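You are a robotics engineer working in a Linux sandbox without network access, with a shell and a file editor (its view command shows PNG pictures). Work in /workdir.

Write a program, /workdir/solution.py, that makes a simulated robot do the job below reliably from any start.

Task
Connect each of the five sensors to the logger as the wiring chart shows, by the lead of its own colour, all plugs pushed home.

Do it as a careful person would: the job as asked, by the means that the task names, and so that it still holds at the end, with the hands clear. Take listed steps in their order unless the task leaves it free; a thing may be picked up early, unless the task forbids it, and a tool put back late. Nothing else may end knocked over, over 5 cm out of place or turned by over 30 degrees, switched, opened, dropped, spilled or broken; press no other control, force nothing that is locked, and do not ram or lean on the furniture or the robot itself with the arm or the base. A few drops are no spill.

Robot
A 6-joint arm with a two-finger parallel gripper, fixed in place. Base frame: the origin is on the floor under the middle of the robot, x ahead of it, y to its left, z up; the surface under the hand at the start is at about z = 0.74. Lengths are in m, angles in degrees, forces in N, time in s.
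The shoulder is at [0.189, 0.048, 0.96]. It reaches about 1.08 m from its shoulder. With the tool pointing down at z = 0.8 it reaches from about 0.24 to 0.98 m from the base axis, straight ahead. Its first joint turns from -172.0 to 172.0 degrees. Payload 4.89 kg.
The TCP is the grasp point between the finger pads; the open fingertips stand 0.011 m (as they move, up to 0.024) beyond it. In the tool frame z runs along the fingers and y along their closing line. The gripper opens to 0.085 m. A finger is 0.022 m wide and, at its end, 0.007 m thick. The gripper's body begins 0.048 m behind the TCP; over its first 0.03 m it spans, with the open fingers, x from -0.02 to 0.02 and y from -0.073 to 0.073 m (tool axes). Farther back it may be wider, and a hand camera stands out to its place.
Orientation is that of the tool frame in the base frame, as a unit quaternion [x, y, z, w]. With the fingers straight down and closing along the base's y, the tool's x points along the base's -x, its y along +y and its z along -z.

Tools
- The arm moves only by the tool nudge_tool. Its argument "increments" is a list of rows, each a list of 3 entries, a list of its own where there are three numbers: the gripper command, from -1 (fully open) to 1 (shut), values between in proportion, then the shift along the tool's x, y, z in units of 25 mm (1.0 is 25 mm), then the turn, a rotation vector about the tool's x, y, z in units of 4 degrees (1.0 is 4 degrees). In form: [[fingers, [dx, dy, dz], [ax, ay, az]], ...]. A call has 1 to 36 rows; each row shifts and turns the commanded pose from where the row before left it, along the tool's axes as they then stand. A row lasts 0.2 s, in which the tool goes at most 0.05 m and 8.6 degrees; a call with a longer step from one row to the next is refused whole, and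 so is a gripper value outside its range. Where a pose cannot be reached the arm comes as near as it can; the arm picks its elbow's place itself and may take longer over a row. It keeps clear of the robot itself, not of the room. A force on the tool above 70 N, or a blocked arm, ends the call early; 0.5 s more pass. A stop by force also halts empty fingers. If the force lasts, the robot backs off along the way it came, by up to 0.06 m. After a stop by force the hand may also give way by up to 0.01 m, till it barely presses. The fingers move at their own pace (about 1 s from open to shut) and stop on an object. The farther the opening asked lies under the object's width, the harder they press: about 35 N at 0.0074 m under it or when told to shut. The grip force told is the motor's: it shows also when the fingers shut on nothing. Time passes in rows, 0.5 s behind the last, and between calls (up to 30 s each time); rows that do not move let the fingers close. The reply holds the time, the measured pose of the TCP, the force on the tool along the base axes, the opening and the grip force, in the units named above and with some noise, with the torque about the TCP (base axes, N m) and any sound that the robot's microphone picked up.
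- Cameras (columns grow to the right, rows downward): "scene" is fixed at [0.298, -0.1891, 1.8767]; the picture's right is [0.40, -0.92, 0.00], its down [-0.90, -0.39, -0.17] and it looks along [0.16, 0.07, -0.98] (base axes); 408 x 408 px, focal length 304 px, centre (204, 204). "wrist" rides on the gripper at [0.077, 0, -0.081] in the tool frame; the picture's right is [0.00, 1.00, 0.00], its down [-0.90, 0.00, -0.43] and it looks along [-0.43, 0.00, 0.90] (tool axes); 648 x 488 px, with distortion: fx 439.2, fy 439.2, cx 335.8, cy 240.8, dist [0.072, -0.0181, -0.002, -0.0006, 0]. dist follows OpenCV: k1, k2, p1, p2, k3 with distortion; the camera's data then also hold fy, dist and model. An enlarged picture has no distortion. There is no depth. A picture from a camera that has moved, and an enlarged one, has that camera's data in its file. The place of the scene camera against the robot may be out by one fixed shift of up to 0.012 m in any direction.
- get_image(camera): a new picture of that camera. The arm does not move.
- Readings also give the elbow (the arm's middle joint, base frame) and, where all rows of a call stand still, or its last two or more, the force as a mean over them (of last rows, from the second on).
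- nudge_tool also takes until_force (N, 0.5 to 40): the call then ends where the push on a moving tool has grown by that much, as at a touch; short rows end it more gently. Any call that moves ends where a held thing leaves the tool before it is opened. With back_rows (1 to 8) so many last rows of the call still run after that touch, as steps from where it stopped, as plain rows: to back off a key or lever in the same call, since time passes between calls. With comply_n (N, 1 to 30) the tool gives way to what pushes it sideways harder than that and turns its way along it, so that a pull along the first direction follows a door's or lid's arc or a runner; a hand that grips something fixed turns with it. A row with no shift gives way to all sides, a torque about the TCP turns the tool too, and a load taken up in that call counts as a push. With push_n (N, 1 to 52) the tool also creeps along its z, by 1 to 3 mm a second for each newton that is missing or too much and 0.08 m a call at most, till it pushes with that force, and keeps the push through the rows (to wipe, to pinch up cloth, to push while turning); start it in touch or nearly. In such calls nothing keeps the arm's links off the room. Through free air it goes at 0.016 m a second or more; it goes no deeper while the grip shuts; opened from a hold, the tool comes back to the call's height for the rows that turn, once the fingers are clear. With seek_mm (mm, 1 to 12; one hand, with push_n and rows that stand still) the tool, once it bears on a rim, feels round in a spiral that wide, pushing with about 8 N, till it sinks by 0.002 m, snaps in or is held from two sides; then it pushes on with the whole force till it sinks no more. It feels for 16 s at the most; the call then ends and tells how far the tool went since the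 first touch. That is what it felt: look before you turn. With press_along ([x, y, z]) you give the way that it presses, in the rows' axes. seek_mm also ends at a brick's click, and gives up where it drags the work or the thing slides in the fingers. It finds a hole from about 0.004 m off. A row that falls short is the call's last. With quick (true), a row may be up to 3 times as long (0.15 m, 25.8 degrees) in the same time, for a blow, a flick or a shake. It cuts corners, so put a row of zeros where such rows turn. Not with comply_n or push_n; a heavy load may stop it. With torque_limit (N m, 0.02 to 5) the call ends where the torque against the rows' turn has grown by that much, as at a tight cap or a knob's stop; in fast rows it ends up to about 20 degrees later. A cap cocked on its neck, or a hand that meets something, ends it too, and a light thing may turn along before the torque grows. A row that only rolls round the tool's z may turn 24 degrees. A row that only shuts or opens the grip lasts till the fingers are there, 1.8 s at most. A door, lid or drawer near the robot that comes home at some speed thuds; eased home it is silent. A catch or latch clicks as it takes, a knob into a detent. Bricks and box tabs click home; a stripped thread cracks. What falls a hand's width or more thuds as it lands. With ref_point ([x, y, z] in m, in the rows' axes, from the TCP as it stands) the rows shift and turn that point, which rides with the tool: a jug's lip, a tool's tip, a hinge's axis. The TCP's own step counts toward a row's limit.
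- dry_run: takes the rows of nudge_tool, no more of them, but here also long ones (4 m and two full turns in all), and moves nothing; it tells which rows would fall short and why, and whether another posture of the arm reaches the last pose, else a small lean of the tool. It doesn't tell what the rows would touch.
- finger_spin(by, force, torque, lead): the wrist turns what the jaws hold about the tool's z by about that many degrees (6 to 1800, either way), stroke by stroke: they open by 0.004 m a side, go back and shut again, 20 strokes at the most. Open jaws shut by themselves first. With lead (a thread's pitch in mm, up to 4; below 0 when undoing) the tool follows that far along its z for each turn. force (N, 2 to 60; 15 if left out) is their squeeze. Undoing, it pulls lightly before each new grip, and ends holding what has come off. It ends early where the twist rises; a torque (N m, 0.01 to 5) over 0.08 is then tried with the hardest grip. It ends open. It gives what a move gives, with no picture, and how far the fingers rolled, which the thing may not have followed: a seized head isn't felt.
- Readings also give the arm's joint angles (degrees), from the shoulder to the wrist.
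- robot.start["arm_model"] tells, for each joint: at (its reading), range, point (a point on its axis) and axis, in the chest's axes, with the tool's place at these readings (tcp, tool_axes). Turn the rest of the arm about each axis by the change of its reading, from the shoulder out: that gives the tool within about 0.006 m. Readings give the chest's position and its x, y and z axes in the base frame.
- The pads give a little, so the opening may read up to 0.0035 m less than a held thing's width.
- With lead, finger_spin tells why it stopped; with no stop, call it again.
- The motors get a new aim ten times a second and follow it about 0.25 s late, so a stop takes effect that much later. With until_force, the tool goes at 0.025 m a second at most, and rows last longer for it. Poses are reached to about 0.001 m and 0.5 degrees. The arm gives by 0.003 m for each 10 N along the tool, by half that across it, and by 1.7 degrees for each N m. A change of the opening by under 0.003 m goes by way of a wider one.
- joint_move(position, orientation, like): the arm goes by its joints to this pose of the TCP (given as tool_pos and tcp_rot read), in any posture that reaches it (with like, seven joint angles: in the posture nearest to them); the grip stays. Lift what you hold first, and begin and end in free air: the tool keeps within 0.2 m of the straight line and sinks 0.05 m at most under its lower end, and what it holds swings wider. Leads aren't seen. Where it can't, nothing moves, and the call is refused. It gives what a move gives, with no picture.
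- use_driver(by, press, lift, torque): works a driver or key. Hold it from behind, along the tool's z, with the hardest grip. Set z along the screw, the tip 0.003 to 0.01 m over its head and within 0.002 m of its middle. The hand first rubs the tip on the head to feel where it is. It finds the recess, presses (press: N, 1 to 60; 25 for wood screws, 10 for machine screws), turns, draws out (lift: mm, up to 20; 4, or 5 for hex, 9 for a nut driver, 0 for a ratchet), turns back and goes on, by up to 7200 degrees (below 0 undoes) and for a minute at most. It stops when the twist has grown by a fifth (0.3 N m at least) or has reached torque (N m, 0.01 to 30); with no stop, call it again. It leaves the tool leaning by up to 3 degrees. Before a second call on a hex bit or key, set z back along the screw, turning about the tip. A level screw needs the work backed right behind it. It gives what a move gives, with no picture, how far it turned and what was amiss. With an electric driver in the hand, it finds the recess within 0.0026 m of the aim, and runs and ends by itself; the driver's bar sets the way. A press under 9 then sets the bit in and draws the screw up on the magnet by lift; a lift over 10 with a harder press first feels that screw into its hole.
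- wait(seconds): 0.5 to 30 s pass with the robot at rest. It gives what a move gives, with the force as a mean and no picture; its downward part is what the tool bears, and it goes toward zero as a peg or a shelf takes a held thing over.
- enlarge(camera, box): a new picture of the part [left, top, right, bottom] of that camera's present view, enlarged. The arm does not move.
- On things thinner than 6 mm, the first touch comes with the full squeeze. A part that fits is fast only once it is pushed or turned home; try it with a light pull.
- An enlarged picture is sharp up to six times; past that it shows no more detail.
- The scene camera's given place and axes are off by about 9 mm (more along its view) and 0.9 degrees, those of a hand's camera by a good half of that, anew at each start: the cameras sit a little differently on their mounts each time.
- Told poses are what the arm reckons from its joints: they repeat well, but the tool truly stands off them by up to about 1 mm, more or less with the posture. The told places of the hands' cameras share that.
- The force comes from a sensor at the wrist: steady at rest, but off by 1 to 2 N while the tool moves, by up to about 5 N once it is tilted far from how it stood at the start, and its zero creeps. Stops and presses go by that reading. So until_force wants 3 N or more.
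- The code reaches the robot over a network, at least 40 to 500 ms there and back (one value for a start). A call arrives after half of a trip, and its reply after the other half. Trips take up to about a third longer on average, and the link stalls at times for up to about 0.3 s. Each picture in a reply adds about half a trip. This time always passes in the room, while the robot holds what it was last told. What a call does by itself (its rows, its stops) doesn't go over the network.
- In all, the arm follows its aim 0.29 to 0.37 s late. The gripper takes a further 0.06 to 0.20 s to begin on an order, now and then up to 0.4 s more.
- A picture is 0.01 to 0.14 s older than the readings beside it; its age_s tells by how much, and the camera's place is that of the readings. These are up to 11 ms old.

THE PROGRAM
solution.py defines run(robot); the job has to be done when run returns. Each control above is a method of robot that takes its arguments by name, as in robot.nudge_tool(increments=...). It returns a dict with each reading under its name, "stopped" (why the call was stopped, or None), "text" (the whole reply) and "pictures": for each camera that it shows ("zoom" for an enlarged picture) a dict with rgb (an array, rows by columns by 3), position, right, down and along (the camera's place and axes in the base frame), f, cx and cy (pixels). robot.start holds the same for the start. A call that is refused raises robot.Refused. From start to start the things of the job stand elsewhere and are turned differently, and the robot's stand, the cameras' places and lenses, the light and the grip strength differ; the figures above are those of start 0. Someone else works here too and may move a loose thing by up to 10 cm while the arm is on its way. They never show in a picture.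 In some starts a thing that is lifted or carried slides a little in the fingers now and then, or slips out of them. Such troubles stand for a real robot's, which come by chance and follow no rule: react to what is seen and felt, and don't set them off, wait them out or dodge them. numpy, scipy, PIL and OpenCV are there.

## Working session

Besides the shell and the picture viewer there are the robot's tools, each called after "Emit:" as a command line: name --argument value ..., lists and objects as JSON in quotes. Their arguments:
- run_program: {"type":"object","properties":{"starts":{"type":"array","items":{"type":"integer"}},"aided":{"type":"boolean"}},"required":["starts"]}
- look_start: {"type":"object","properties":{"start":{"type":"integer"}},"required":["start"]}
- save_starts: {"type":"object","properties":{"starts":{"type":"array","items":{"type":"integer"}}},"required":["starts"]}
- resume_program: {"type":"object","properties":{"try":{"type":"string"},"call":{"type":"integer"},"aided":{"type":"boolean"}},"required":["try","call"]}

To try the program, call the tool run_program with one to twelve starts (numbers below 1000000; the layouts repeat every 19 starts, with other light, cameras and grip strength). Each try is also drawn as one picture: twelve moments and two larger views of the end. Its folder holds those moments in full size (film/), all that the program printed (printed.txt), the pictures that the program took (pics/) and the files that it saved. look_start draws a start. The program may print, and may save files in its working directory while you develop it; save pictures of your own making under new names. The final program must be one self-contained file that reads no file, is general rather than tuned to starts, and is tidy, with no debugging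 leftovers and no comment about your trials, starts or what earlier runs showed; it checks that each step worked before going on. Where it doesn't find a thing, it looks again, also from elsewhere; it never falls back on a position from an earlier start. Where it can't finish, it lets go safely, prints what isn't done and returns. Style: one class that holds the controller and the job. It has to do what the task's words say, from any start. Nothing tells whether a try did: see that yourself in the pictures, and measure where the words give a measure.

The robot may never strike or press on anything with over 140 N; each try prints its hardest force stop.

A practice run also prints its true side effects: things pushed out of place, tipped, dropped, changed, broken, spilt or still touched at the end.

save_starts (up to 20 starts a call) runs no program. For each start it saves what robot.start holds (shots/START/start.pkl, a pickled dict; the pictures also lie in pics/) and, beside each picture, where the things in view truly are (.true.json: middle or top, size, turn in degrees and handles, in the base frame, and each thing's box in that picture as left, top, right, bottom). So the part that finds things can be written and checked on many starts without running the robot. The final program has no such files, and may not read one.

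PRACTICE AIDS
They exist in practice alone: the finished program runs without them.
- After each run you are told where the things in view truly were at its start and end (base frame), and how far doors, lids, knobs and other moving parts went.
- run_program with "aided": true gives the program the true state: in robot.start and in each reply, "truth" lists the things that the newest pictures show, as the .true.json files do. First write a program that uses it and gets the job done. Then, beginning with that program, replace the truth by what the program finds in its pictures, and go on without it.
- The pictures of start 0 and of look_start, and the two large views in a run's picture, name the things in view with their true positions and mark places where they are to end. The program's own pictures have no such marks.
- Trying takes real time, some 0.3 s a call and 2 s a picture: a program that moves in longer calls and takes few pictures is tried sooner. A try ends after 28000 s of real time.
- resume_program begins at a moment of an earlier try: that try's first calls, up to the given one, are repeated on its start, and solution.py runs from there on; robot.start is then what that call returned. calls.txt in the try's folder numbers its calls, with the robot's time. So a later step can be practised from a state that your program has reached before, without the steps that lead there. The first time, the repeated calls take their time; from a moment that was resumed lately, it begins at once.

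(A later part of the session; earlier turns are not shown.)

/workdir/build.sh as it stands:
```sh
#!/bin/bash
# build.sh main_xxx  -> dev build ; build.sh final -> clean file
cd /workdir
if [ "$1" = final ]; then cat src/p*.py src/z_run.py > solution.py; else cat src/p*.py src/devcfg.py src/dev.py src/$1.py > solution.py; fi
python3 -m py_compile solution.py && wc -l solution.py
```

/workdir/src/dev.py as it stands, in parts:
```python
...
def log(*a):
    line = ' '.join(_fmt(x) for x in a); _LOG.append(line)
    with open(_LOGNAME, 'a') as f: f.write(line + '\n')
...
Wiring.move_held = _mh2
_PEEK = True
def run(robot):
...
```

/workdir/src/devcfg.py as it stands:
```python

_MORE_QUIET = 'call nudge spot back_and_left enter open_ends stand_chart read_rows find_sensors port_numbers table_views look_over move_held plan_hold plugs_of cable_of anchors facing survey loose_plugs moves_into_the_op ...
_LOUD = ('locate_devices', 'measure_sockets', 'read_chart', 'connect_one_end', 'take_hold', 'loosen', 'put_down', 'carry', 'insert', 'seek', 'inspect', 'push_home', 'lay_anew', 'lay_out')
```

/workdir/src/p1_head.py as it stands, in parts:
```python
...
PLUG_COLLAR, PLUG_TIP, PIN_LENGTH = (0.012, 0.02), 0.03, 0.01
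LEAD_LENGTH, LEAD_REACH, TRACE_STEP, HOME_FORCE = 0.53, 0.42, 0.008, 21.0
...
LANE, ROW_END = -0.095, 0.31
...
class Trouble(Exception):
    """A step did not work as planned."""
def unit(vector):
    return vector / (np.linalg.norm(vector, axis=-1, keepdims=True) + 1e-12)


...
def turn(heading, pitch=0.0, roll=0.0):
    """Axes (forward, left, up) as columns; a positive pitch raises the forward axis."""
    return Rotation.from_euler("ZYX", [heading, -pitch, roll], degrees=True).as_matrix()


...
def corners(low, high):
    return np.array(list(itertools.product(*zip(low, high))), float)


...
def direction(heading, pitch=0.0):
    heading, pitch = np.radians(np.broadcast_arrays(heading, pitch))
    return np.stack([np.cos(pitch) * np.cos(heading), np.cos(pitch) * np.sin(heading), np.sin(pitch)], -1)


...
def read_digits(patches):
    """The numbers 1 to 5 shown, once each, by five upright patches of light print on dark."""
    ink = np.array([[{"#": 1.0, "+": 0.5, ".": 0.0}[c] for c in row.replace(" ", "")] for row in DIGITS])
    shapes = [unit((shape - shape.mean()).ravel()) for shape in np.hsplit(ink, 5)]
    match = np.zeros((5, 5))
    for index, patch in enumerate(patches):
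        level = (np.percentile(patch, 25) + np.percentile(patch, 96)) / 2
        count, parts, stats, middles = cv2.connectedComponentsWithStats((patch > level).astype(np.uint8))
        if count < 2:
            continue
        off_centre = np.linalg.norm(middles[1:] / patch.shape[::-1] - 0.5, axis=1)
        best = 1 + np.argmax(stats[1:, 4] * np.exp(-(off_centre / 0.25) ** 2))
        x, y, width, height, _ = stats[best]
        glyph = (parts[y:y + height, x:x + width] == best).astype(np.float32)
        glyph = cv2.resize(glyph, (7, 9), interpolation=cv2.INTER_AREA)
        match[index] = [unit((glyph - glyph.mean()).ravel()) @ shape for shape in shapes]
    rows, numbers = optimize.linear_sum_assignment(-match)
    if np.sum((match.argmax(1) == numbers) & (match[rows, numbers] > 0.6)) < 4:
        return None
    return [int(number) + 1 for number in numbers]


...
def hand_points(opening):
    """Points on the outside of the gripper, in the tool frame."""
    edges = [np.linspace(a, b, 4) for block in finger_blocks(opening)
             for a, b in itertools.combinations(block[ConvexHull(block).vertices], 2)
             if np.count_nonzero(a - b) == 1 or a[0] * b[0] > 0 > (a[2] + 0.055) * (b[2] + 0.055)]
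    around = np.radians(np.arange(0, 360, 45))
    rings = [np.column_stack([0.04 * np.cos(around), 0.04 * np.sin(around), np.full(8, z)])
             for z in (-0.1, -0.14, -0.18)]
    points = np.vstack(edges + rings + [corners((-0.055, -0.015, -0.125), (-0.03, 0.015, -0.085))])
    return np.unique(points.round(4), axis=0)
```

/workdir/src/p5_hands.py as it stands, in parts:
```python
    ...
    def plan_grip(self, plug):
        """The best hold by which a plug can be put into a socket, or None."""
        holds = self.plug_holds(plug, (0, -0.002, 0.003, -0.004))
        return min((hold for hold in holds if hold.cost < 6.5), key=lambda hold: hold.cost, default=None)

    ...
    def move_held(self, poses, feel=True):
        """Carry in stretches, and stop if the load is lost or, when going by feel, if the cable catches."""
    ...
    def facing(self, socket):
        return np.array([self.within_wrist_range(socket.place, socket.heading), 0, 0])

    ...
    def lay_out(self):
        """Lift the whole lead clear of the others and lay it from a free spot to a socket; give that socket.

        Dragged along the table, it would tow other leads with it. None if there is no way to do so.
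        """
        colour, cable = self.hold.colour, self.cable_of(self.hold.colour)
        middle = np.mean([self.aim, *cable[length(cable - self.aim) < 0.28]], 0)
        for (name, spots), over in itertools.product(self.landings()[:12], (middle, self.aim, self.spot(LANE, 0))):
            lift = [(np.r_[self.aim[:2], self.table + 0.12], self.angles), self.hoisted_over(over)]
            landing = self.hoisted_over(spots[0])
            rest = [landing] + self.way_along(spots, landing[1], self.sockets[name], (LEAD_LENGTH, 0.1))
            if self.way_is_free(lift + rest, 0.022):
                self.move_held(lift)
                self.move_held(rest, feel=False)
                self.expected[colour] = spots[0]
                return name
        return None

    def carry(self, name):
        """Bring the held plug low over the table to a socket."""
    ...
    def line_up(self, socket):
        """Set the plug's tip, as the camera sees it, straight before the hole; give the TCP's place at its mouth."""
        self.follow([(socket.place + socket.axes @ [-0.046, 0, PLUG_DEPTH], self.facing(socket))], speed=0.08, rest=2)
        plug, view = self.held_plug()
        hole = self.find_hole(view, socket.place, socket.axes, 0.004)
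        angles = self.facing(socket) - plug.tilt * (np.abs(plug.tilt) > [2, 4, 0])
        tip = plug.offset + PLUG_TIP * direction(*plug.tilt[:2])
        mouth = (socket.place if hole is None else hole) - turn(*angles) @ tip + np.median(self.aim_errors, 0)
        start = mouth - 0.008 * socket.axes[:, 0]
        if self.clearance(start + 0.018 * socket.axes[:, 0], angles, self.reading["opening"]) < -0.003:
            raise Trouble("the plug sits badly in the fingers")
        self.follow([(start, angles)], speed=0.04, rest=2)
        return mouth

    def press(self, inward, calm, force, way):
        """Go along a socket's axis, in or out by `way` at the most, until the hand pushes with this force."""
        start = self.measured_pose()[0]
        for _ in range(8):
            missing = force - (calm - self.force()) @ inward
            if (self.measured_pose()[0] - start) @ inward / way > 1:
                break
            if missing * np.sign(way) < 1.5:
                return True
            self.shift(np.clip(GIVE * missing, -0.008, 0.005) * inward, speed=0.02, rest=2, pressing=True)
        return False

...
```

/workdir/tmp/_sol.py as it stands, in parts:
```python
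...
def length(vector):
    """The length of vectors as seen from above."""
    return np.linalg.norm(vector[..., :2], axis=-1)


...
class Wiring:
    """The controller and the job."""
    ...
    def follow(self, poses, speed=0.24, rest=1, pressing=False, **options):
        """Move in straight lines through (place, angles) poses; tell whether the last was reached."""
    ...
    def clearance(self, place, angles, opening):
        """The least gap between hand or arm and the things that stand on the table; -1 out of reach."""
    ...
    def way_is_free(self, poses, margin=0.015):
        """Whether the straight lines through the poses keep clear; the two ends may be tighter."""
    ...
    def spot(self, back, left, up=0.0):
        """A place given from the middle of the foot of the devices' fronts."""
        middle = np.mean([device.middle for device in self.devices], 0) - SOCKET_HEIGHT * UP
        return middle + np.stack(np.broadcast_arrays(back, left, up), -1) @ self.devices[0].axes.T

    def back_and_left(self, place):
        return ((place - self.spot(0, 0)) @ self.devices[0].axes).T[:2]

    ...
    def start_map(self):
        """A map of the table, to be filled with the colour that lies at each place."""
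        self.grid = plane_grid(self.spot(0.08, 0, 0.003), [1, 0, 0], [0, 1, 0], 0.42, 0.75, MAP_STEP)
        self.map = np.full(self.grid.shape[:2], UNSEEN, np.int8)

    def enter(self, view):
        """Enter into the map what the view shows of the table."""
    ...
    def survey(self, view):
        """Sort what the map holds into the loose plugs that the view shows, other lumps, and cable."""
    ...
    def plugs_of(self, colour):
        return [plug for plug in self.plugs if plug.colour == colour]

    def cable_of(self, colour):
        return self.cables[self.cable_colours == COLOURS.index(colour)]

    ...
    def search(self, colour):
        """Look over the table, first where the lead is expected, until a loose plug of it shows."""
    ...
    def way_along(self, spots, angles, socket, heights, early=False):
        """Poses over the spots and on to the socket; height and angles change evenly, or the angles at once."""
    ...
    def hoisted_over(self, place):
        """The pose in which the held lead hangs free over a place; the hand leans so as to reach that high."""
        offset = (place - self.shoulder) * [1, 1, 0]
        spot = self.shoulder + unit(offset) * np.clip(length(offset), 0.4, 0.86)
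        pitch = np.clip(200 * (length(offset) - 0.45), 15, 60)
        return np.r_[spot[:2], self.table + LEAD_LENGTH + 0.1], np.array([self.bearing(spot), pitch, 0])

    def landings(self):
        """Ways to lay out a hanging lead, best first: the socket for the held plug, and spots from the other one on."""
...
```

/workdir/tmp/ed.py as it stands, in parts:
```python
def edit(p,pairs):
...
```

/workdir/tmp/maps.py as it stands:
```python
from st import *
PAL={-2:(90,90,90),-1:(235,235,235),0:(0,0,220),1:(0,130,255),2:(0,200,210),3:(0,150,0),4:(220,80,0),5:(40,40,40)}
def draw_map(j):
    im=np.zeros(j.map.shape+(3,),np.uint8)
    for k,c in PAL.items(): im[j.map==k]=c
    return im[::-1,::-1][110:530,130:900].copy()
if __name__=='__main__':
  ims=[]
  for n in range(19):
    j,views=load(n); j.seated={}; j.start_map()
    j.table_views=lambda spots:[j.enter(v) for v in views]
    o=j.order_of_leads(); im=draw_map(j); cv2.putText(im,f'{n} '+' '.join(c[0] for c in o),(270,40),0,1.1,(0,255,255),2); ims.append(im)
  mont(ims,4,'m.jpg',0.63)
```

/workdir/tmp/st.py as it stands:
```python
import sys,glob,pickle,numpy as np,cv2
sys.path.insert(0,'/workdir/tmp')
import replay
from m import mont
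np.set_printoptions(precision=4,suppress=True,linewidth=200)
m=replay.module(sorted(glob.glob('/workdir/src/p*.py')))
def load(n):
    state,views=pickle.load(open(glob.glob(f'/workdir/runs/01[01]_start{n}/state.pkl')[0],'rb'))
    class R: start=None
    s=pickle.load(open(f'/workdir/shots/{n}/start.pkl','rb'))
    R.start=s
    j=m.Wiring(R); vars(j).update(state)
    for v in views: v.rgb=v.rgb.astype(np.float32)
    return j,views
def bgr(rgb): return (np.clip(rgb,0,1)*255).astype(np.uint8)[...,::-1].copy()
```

View /workdir/tmp/m.jpg

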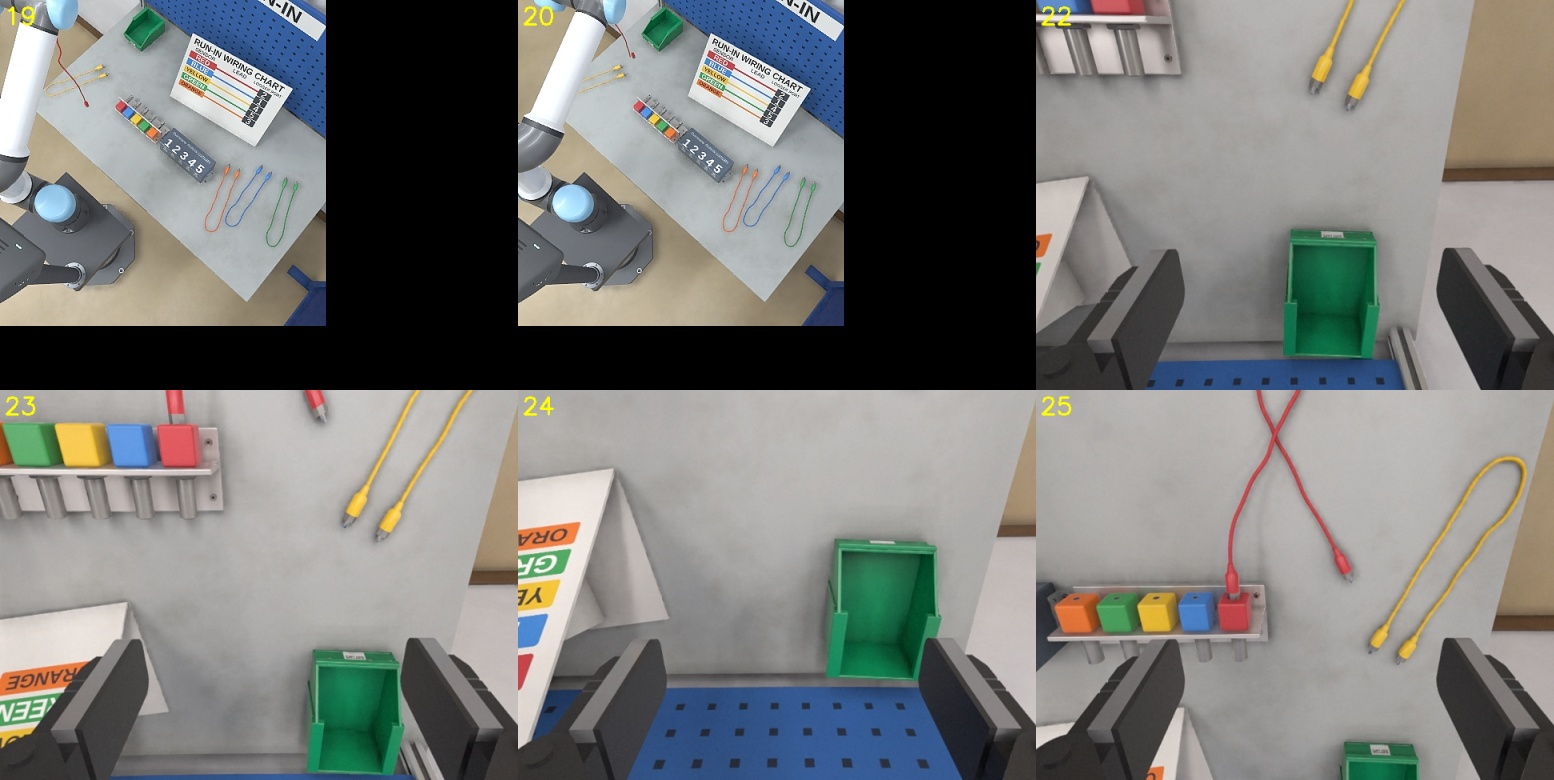

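```bash
cd /workdir/tmp; cat > ins2.py <<'E'
import sys,re,glob,numpy as np
rows=[]
for f in sorted(glob.glob('/workdir/runs/01[3-9]_*/log.txt')+glob.glob('/workdir/runs/02*/log.txt')):
    L=open(f).read().split('\n'); 
    for i,l in enumerate(L):
        if l.startswith('> insert'):
            y=float(re.search(r'place=\[\s*(\S+)\s+(\S+)',l).group(2)); off=None; res='?'; seek=False; fx=[]
            for m in L[i+1:i+60]:
                if m.startswith('< held_plug'):
                    off=np.array(re.search(r'offset=\[([^\]]*)\]',m).group(1).split(),float); t=re.search(r'tilt=\[([^\]]*)\]',m); t=np.array(t.group(1).split(),float) if t else np.zeros(3)
                if m.startswith('> seek'): seek=True
                if m.startswith('< insert'): res=m.split('=')[1].split()[0]; break
                if m.startswith('PRINT'): res=m[15:40]; break
            if off is not None: rows.append((f.split('/')[-2],y,off*1000,t,seek,res))
print(len(rows), sum(r[5]=='True' for r in rows), 'seek', sum(r[4] for r in rows))
for r in rows:
    if r[5]!='True' or r[2][0]<-2 or abs(r[3][1])>4 or r[2][2]>-15: print(r[0],r[1],r[2].round(1),r[3][:2].round(1),'seek'*r[4],r[5])
E
python3 ins2.py
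```

```text
156 144 seek 17
013_start0 0.1172 [  0.2  -0.8 -18. ] [-0.1  5. ]  True
013_start0 -0.0142 [  0.   -0.3 -17.8] [-0. -6.]  True
013_start10 -0.2222 [ -3.4   0.4 -13.2] [-0.4 -4.6]  True
013_start10 0.0306 [  0.4   0.3 -14.9] [-0.3  0.9] seek True
013_start10 -0.2619 [ -0.7   0.4 -14.8] [-0.3  0.8]  True
013_start18 -0.4017 [  1.7   0.4 -18.7] [-0.   8.6]  True
014_start10 -0.262 [ -0.3   0.4 -14.9] [-0.3  1.1]  True
014_start20 -0.0755 [ -2.9   0.  -16.1] [0.5 2.6]  True
014_start20 -0.0314 [ 15.5   0.  -12.8] [ 2.1 -6.9] seek False
014_start21 -0.1448 [ -8.9  -0.1 -11.7] [  0.1 -23.2]  the plug sits badly in th
014_start21 -0.1448 [  1.1  -0.4 -18. ] [-0.9 -4.2]  True
014_start22 -0.194 [  0.5   0.6 -17.3] [0.1 0.8]  False
014_start22 -0.194 [  0.    0.7 -17.1] [0.4 2.2]  False
014_start22 -0.194 [ -0.7   0.6 -17.1] [-0.1  3.8]  False
014_start22 0.0243 [  0.    0.6 -18.4] [0.  4.8]  True
014_start23 -0.3325 [ -0.5   0.1 -13.9] [-0.5  1.9] seek True
014_start23 -0.1197 [ -0.5   0.4 -13.4] [-0.9  1.9] seek True
014_start23 -0.413 [ -0.3   0.5 -13.5] [-0.6  1.2] seek True
014_start23 -0.2091 [ -0.1   0.3 -13.4] [-0.5  1.8] seek True
014_start23 -0.2922 [ -0.6   0.7 -14. ] [-0.9  2.5] seek True
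014_start23 -0.075 [  0.3   0.6 -14.4] [-1.   3.1] seek True
014_start23 -0.1644 [ -0.2   0.4 -16. ] [-0.5  4.3] seek True
014_start24 -0.1568 [  2.    0.9 -15.8] [-0.2  0.1]  False
014_start25 -0.058 [ -8.    0.1 -19.2] [ 0.1 -0.9]  the plug sits badly in th
014_start25 -0.2227 [ -3.3  -0.2 -13.9] [  0.3 -13.4] seek True
014_start25 -0.1831 [ -2.7  -0.1 -16.5] [-0.3  3.2]  True
014_start25 0.0741 [  0.3   0.  -17. ] [0.2 6.6]  True
014_start26 -0.2335 [  0.4  -0.1 -17.4] [0.4 5.9]  True
014_start26 0.0239 [ -3.1   0.3 -17.7] [-0.4  0.7]  True
015_start11 0.1181 [ -0.3   0.8 -18. ] [-0.3  6.6]  ?
015_start16 -0.1726 [ -1.4   1.2 -15.4] [-0.1 12.1]  False
015_start16 -0.1726 [ -1.5   0.9 -15.1] [-0.4 12.3]  False
015_start16 -0.1726 [ -1.3   0.9 -15.3] [-0.5 13.2]  the plug sits badly in th
015_start16 -0.0931 [  0.3   0.9 -23.2] [-0.1 25.4]  the plug sits badly in th
015_start21 0.0733 [ -0.5  -0.6 -17.6] [0. 6.]  True
015_start21 -0.2632 [ -1.7  -0.5 -17.9] [0.1 5.2]  True
```

```bash
cd /workdir/tmp; cat ed.py; cat > t12.py <<'E'
from maps import *
j,views=load(2); fresh=m.Wiring(j.robot)
for k,v in vars(fresh).items():
    if not hasattr(j,k): setattr(j,k,v)
j.ports=dict(red=2,blue=1,yellow=4,green=5,orange=3); j.seated={}; j.start_map(); j.snags=dict.fromkeys(m.COLOURS,0)
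for v in views: j.enter(v)
j.survey(views[-1])
g=[x for x in map(j.plan_grip,j.plugs_of('orange')) if x][0]
j.hold=g; j.aim=g.place+[0,0,.04]; j.angles=g.angles; j.opening=0; j.reading=dict(j.reading,opening=.014)
print(g, j.spot(0,0))
cable=j.cable_of('orange'); middle=np.mean([j.aim,*cable[m.length(cable-j.aim)<.28]],0)
for over in (middle,j.aim,j.spot(m.LANE,0)):
    lift=[(np.r_[j.aim[:2],j.table+.12],j.angles),j.hoisted_over(over)]
    print(lift, j.way_is_free(lift,.022),[round(j.clearance(s[:3],s[3:],.014),3) for s in np.linspace(np.r_[lift[0]],np.r_[lift[1]],8)])
for name,spots in j.landings()[:4]:
    landing=j.hoisted_over(spots[0]); rest=[landing]+j.way_along(spots,landing[1],j.sockets[name],(m.LEAD_LENGTH,.1))
    print(name,[(p.round(2),a.round(),round(j.clearance(p,a,.014),3)) for p,a in rest])
E
python3 t12.py
```

```text
def edit(p,pairs):
    s=open(p).read()
    for a,b in pairs:
        if isinstance(a,tuple):
            i=s.index(a[0]); k=s.index(a[1],i) if a[1] else len(s); s=s[:i]+b+s[k:]
        else:
            assert s.count(a)==1,(p,a,s.count(a)); s=s.replace(a,b)
    open(p,'w').write(s)
namespace(colour='orange', spot=array([ 0.8275, -0.472 ,  0.7477]), end=array([ 0.8295, -0.4721,  0.7477]), tail=0.0, radius=0.007, place=array([ 0.8275, -0.471 ,  0.7633]), angles=array([-4.6146,  0.    ,  0.    ]), opening=np.float64(0.028097574639993978), rise=0.001, cost=np.float64(1.765481573892887)) [ 0.6891 -0.0962  0.7398]
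[(array([ 0.8275, -0.471 ,  0.8598]), array([-4.6146,  0.    ,  0.    ])), (array([ 0.686 , -0.4516,  1.3698]), array([-45.7296,  60.    ,   0.    ]))] True [np.float64(0.08), np.float64(0.113), np.float64(0.137), np.float64(0.166), np.float64(0.198), np.float64(0.25), np.float64(0.303), np.float64(0.356)]
[(array([ 0.8275, -0.471 ,  0.8598]), array([-4.6146,  0.    ,  0.    ])), (array([ 0.793 , -0.4498,  1.3698]), array([-40.4319,  60.    ,   0.    ]))] True [np.float64(0.08), np.float64(0.112), np.float64(0.123), np.float64(0.141), np.float64(0.166), np.float64(0.194), np.float64(0.269), np.float64(0.344)]
[(array([ 0.8275, -0.471 ,  0.8598]), array([-4.6146,  0.    ,  0.    ])), (array([ 0.5941, -0.0952,  1.3698]), array([-24.3014,  18.4984,   0.    ]))] True [np.float64(0.08), np.float64(0.085), np.float64(0.132), np.float64(0.199), np.float64(0.266), np.float64(0.334), np.float64(0.401), np.float64(0.469)]
3 [(array([ 0.62, -0.59,  1.37]), array([-55.,  60.,   0.]), np.float64(0.399)), (array([ 0.62, -0.59,  1.27]), array([-55.,  60.,   0.]), np.float64(0.352)), (array([ 0.59, -0.59,  1.23]), array([-51.,  55.,   0.]), np.float64(0.354)), (array([ 0.59, -0.22,  0.84]), array([-1.,  0.,  0.]), np.float64(0.077)), (array([ 0.63, -0.22,  0.84]), array([-1.,  0.,  0.]), np.float64(0.041))]
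3 [(array([ 0.59, -0.59,  1.37]), array([-57.,  60.,   0.]), np.float64(0.425)), (array([ 0.59, -0.59,  1.27]), array([-57.,  60.,   0.]), np.float64(0.35)), (array([ 0.59, -0.22,  0.84]), array([-1.,  0.,  0.]), np.float64(0.077)), (array([ 0.63, -0.22,  0.84]), array([-1.,  0.,  0.]), np.float64(0.041))]
3 [(array([ 0.62, -0.54,  1.37]), array([-53.,  60.,   0.]), np.float64(0.402)), (array([ 0.62, -0.54,  1.27]), array([-53.,  60.,   0.]), np.float64(0.349)), (array([ 0.59, -0.54,  1.23]), array([-48.,  54.,   0.]), np.float64(0.359)), (array([ 0.59, -0.22,  0.84]), array([-1.,  0.,  0.]), np.float64(0.077)), (array([ 0.63, -0.22,  0.84]), array([-1.,  0.,  0.]), np.float64(0.041))]
3 [(array([ 0.59, -0.54,  1.37]), array([-55.,  60.,   0.]), np.float64(0.429)), (array([ 0.59, -0.54,  1.27]), array([-55.,  60.,   0.]), np.float64(0.347)), (array([ 0.59, -0.22,  0.84]), array([-1.,  0.,  0.]), np.float64(0.077)), (array([ 0.63, -0.22,  0.84]), array([-1.,  0.,  0.]), np.float64(0.041))]
```

```bash
cd /workdir/tmp; cp -r ../src src_v3; cat > e1.py <<'E'
from ed import edit
edit('/workdir/src/p1_head.py',[
("""    points = np.vstack(edges + rings + [corners((-0.055, -0.015, -0.125), (-0.03, 0.015, -0.085))])
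""","""    links = corners((-0.018, -0.02, -0.03), (0.018, 0.02, -0.019))
    points = np.vstack(edges + rings + [links, corners((-0.055, -0.015, -0.125), (-0.03, 0.015, -0.085))])
""")])
edit('/workdir/src/p5_hands.py',[
(("        colour, cable = self.hold.colour, self.cable_of(self.hold.colour)\n        middle = np.mean([self.aim","        return None\n\n    def carry"),
"""        colour, cable = self.hold.colour, self.cable_of(self.hold.colour)
        middle = np.mean([self.aim, *cable[length(cable - self.aim) < 0.28]], 0)
        for (name, spots), over in itertools.product(self.landings()[:12], (middle, self.aim, self.spot(LANE, 0))):
            lift = [(np.r_[self.aim[:2], self.table + 0.12], self.angles), self.hoisted_over(over)]
            sides = np.sign([self.back_and_left(place)[1] for place in (over, spots[0])])
            round_front = list(self.spot(LANE, sides * ROW_END)) if sides.prod() < 0 else []
            rest = [self.hoisted_over(place) for place in round_front + [spots[0]]]
            rest += self.way_along(spots, rest[-1][1], self.sockets[name], (LEAD_LENGTH, 0.1))
            if self.way_is_free(lift + rest, 0.022):
                self.move_held(lift)
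                self.move_held(rest, feel=False)
                self.expected[colour] = spots[0] + 0.08 * unit(spots[-2] - spots[0])
                return name
"""),
(("        angles = self.facing(socket) - plug.tilt * (np.abs","    def press("),
"""        tip = plug.offset + PLUG_TIP * direction(*plug.tilt[:2])
        for tilt in (plug.tilt * (np.abs(plug.tilt) > [2, 4, 0]), plug.tilt - [0, np.clip(plug.tilt[1], -4, 4), 0]):
            angles = self.facing(socket) - tilt
            mouth = (socket.place if hole is None else hole) - turn(*angles) @ tip + np.median(self.aim_errors, 0)
            if self.clearance(mouth + PIN_LENGTH * socket.axes[:, 0], angles, self.reading["opening"]) > -0.002:
                self.follow([(mouth - 0.008 * socket.axes[:, 0], angles)], speed=0.04, rest=2)
                return mouth
        raise Trouble("the plug sits badly in the fingers")

"""),
])
E
python3 e1.py; cat > t13.py <<'E'
from maps import *
import time
for n in (2,1,9,7,13,16):
    j,views=load(n); fresh=m.Wiring(j.robot)
    for k,v in vars(fresh).items():
        if not hasattr(j,k): setattr(j,k,v)
    j.ports=dict(red=2,blue=1,yellow=4,green=5,orange=3); j.seated={}; j.start_map(); j.snags=dict.fromkeys(m.COLOURS,0)
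    for v in views: j.enter(v)
    s=f'{n} '
    for v in views:
        j.survey(v)
        for p in j.plugs:
            g=j.plan_grip(p)
            if not g: continue
            j.hold=g; j.aim=g.place+[0,0,.04]; j.angles=g.angles; j.opening=0; j.reading=dict(j.reading,opening=.014)
            W=[]; j.move_held=lambda poses,feel=True:W.extend(poses)
            t=time.time(); name=j.lay_out(); s+=f'{p.colour[0]}:{name}/{len(W)}({time.time()-t:.1f}) '
            if name is None: s+=str(g.place.round(2))
    print(s)
    # clearance at home for upright hand with various offsets
    if n==2:
        for nm in ('red',1,3):
            so=j.sockets[nm]
            for off,z,tilt in ((0,-.017,0),(-.003,-.016,0),(-.003,-.0135,0),(-.005,-.017,0),(-.0014,-.0154,12),(-.0014,-.0154,8),(.0017,-.0187,8.6),(-.0017,-.0179,5.2),(0,-.0135,5),(.0003,-.023,21)):
                a=j.facing(so)-[0,tilt,0]; pl=so.place-m.turn(*a)@(np.array([off,0,z])+.03*m.direction(0,tilt))+.01*so.axes[:,0]
                print(nm,off,z,tilt,round(j.clearance(pl,a,.0135)*1000,1),end=' | ')
            print()
E
python3 t13.py
```

```text
2 r:red/8(0.4) r:red/8(0.4) y:yellow/8(0.4) y:yellow/8(0.4) r:red/8(0.4) r:red/8(0.4) y:yellow/8(0.4) y:yellow/8(0.4) o:3/7(0.4) o:3/7(0.4) o:3/7(0.4) o:3/7(0.4) o:3/7(0.4) o:3/7(0.4) 
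red 0 -0.017 0 9.0 | red -0.003 -0.016 0 6.0 | red -0.003 -0.0135 0 6.0 | red -0.005 -0.017 0 4.0 | red -0.0014 -0.0154 12 4.4 | red -0.0014 -0.0154 8 5.4 | red 0.0017 -0.0187 8.6 7.8 | red -0.0017 -0.0179 5.2 5.6 | red 0 -0.0135 5 7.3 | red 0.0003 -0.023 21 3.0 | 
1 0 -0.017 0 2.0 | 1 -0.003 -0.016 0 0.1 | 1 -0.003 -0.0135 0 -1.0 | 1 -0.005 -0.017 0 1.0 | 1 -0.0014 -0.0154 12 -5.2 | 1 -0.0014 -0.0154 8 -3.5 | 1 0.0017 -0.0187 8.6 -0.0 | 1 -0.0017 -0.0179 5.2 0.1 | 1 0 -0.0135 5 -0.8 | 1 0.0003 -0.023 21 -5.0 | 
3 0 -0.017 0 2.0 | 3 -0.003 -0.016 0 0.0 | 3 -0.003 -0.0135 0 -1.0 | 3 -0.005 -0.017 0 1.0 | 3 -0.0014 -0.0154 12 -5.4 | 3 -0.0014 -0.0154 8 -3.6 | 3 0.0017 -0.0187 8.6 -0.2 | 3 -0.0017 -0.0179 5.2 -0.0 | 3 0 -0.0135 5 -0.8 | 3 0.0003 -0.023 21 -5.0 | 
1 r:red/8(0.5) r:red/8(0.5) y:yellow/8(0.5) y:yellow/8(0.5) r:red/8(0.5) r:red/8(0.4) y:yellow/8(0.4) y:yellow/8(0.4) o:orange/9(0.5) o:orange/9(0.5) b:1/7(0.5) b:1/7(0.5) o:orange/9(0.5) o:orange/9(0.5) b:1/7(0.5) b:1/7(0.5) o:orange/9(0.5) o:orange/9(0.5) b:1/7(0.5) b:1/7(0.5) 
9 r:red/8(0.4) y:yellow/7(0.5) y:yellow/7(0.5) r:red/8(0.5) y:yellow/7(0.5) y:yellow/7(0.5) o:3/6(0.5) b:1/7(0.5) o:3/6(0.5) b:1/7(0.5) o:3/6(0.4) b:1/7(0.4) 
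7 r:red/8(0.4) r:red/8(0.4) y:yellow/8(0.4) y:yellow/8(0.4) r:red/8(0.5) r:red/8(0.5) y:yellow/8(0.4) y:yellow/8(0.4) g:5/7(0.5) g:5/7(0.5) b:1/7(0.5) b:1/7(0.5) o:orange/9(0.5) g:5/7(0.5) g:5/7(0.5) b:1/7(0.5) b:1/7(0.5) o:orange/9(0.5) o:orange/9(0.5) g:5/7(0.5) g:5/7(0.5) 
13 r:red/8(0.5) r:2/9(0.5) y:yellow/8(0.5) y:yellow/8(0.5) r:red/8(0.5) r:2/9(0.5) y:yellow/8(0.5) y:yellow/8(0.5) o:3/7(0.5) g:5/8(0.5) b:1/7(0.5) b:1/7(0.5) o:3/7(0.5) g:5/8(0.5) g:5/8(0.5) b:1/7(0.5) b:1/7(0.5) g:5/8(0.5) g:5/8(0.5) b:1/7(0.5) b:1/7(0.5) 
16 r:red/8(0.5) r:red/8(0.5) y:yellow/7(0.5) y:yellow/7(0.5) r:red/8(0.5) r:red/8(0.5) y:yellow/7(0.5) y:yellow/7(0.5) o:3/8(0.6) o:3/8(0.6) g:5/8(0.7) g:5/8(0.9) b:1/7(0.6) b:1/7(0.6) o:3/8(0.6) o:3/8(0.6) g:None/0(0.6) [ 0.72 -0.61  0.76]g:5/8(0.6) b:1/7(0.6) b:1/7(0.6) g:None/0(0.7) [ 0.72 -0.61  0.76]
```

```bash
cd /workdir/tmp; cat > e2.py <<'E'
from ed import edit
edit('/workdir/src/p5_hands.py',[
("""            lift = [(np.r_[self.aim[:2], self.table + 0.12], self.angles), self.hoisted_over(over)]
""","""            lift = [self.hoisted_over(over)]
""")])
E
python3 e2.py; python3 t13.py | grep -v '|'; cat > moved.py <<'E'
import sys,pickle,numpy as np,glob
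for run in sorted(glob.glob('../runs/01[2-9]_*')+glob.glob('../runs/02*')):
    try: C=pickle.load(open(run+'/rec.pkl','rb'))
    except Exception: continue
    first={}; out=set()
    for k,(n,kw,r) in enumerate(C):
        t=r.get('truth')
        if not t: continue
        L=[]
        for v in (t.values() if isinstance(t,dict) else [t]): L+= v['things'] if isinstance(v,dict) and 'things' in v else v if isinstance(v,list) else []
        for x in L:
            if not isinstance(x,dict) or 'centre' not in x: continue
            if 'plug' in x['name'] or 'lead' in x['name']: continue
            c=np.array(x['centre']); d=np.linalg.norm(c-first.setdefault(x['name'],c))
            if d>0.002: out.add((x['name'],round(d,2)))
    print(run[8:],list(first),out)
E
python3 moved.py | cut -c1-200 | awk '{print $1, $NF}' | tr '\n' ';'; python3 moved.py | tail -1
```

```text
2 r:red/7(0.5) r:red/7(0.5) y:yellow/7(0.5) y:yellow/7(0.5) r:red/7(0.5) r:red/7(0.5) y:yellow/7(0.5) y:yellow/7(0.5) o:3/6(0.5) o:3/6(0.5) o:3/6(0.5) o:3/6(0.5) o:3/6(0.5) o:3/6(0.5) 
1 r:red/7(0.6) r:red/7(0.6) y:yellow/7(0.6) y:yellow/7(0.6) r:red/7(0.6) r:red/7(0.6) y:yellow/7(0.5) y:yellow/7(0.6) o:orange/8(0.8) o:orange/8(0.7) b:1/6(0.6) b:1/6(0.5) o:orange/8(0.7) o:orange/8(0.6) b:1/6(0.6) b:1/6(0.6) o:orange/8(0.8) o:orange/8(0.7) b:1/6(0.8) b:1/6(0.6) 
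9 r:red/7(0.6) y:yellow/6(0.5) y:yellow/6(0.5) r:red/7(0.6) y:yellow/6(0.6) y:yellow/6(0.6) o:3/5(1.1) b:1/6(0.6) o:3/5(0.7) b:1/6(0.9) o:3/5(0.6) b:1/6(0.5) 
7 r:red/7(0.6) r:red/7(0.6) y:yellow/7(0.6) y:yellow/7(0.5) r:red/7(0.5) r:red/7(0.7) y:yellow/7(0.6) y:yellow/7(0.6) g:5/6(0.6) g:5/6(0.6) b:1/6(0.6) b:1/6(0.6) o:orange/8(0.6) g:5/6(0.6) g:5/6(0.6) b:1/6(0.6) b:1/6(0.6) o:orange/8(0.6) o:orange/8(0.6) g:5/6(0.5) g:5/6(0.6) 
13 r:red/7(0.7) r:2/8(0.6) y:yellow/7(0.7) y:yellow/7(0.7) r:red/7(0.6) r:2/8(0.6) y:yellow/7(0.7) y:yellow/7(0.6) o:3/6(0.6) g:5/7(0.6) b:1/6(0.6) b:1/6(0.7) o:3/6(0.7) g:5/7(0.8) g:5/7(1.5) b:1/6(0.9) b:1/6(0.6) g:5/7(0.8) g:5/7(0.7) b:1/6(0.6) b:1/6(0.6) 
16 r:red/7(1.3) r:red/7(0.8) y:yellow/6(0.6) y:yellow/6(0.6) r:red/7(0.6) r:red/7(0.6) y:yellow/6(0.8) y:yellow/6(0.6) o:3/7(0.8) o:3/7(0.8) g:5/7(0.8) g:5/7(0.7) b:1/6(0.6) b:1/6(0.6) o:3/7(0.6) o:3/7(0.6) g:5/7(0.6) g:5/7(0.6) b:1/6(0.6) b:1/6(0.6) g:5/7(0.6) 
012_start0 set();012_start13 set();013_start0 set();013_start10 set();013_start18 set();013_start2 set();013_start7 np.float64(0.0))};013_start9 set();014_start10 set();014_start20 set();014_start21 set();014_start22 set();014_start23 set();014_start24 set();014_start25 set();014_start26 set();015_start11 set();015_start13 set();015_start16 set();015_start20 set();015_start21 set();015_start25 set();015_start25 ['wiring chart', 'green parts bin'] set()
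```

```bash
cd /workdir/tmp; cat > moved2.py <<'E'
import sys,pickle,numpy as np,glob
np.set_printoptions(precision=3,suppress=True)
for run in sorted(glob.glob('../runs/01[2-9]_*')+glob.glob('../runs/02*')):
    try: C=pickle.load(open(run+'/rec.pkl','rb'))
    except Exception: continue
    last={}; lastgrip=-1
    for k,(n,kw,r) in enumerate(C):
        if r.get('gripper_force',0)>10 and r.get('opening',0)>0.0005: lastgrip=k
        t=r.get('truth')
        if not t or not r['pictures']: continue
        L=[]
        for v in (t.values() if isinstance(t,dict) else [t]): L+= v['things'] if isinstance(v,dict) and 'things' in v else v if isinstance(v,list) else []
        for x in L:
            if not isinstance(x,dict) or 'centre' not in x or 'lead' not in x['name']: continue
            c=np.array(x['centre'])
            if x['name'] in last:
                k0,c0=last[x['name']]
                if np.linalg.norm(c-c0)>0.015 and lastgrip<k0-2: print(run[8:],x['name'],k0,k,c0,c)
            last[x['name']]=(k,c)
E
python3 moved2.py; cd ..; sed -i 's/^_MAXT = .*/_MAXT = 1500/; s/^_PEEK = True/_PEEK = False/' src/dev.py; ./build.sh main_all; grep -n "_PEEK" solution.py
```

```text
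014_start20 red lead 298 300 [ 0.47  -0.294  0.84 ] [ 0.477 -0.353  0.852]
014_start20 yellow lead 298 300 [ 0.416 -0.272  0.832] [ 0.435 -0.294  0.827]
014_start20 red lead 300 302 [ 0.477 -0.353  0.852] [ 0.491 -0.346  0.852]
014_start20 red lead 544 546 [ 0.496 -0.281  0.838] [ 0.511 -0.277  0.825]
014_start20 red lead 546 549 [ 0.511 -0.277  0.825] [ 0.466 -0.217  0.805]
1644 solution.py
1619:        if _PEEK:
1623:_PEEK = False
```

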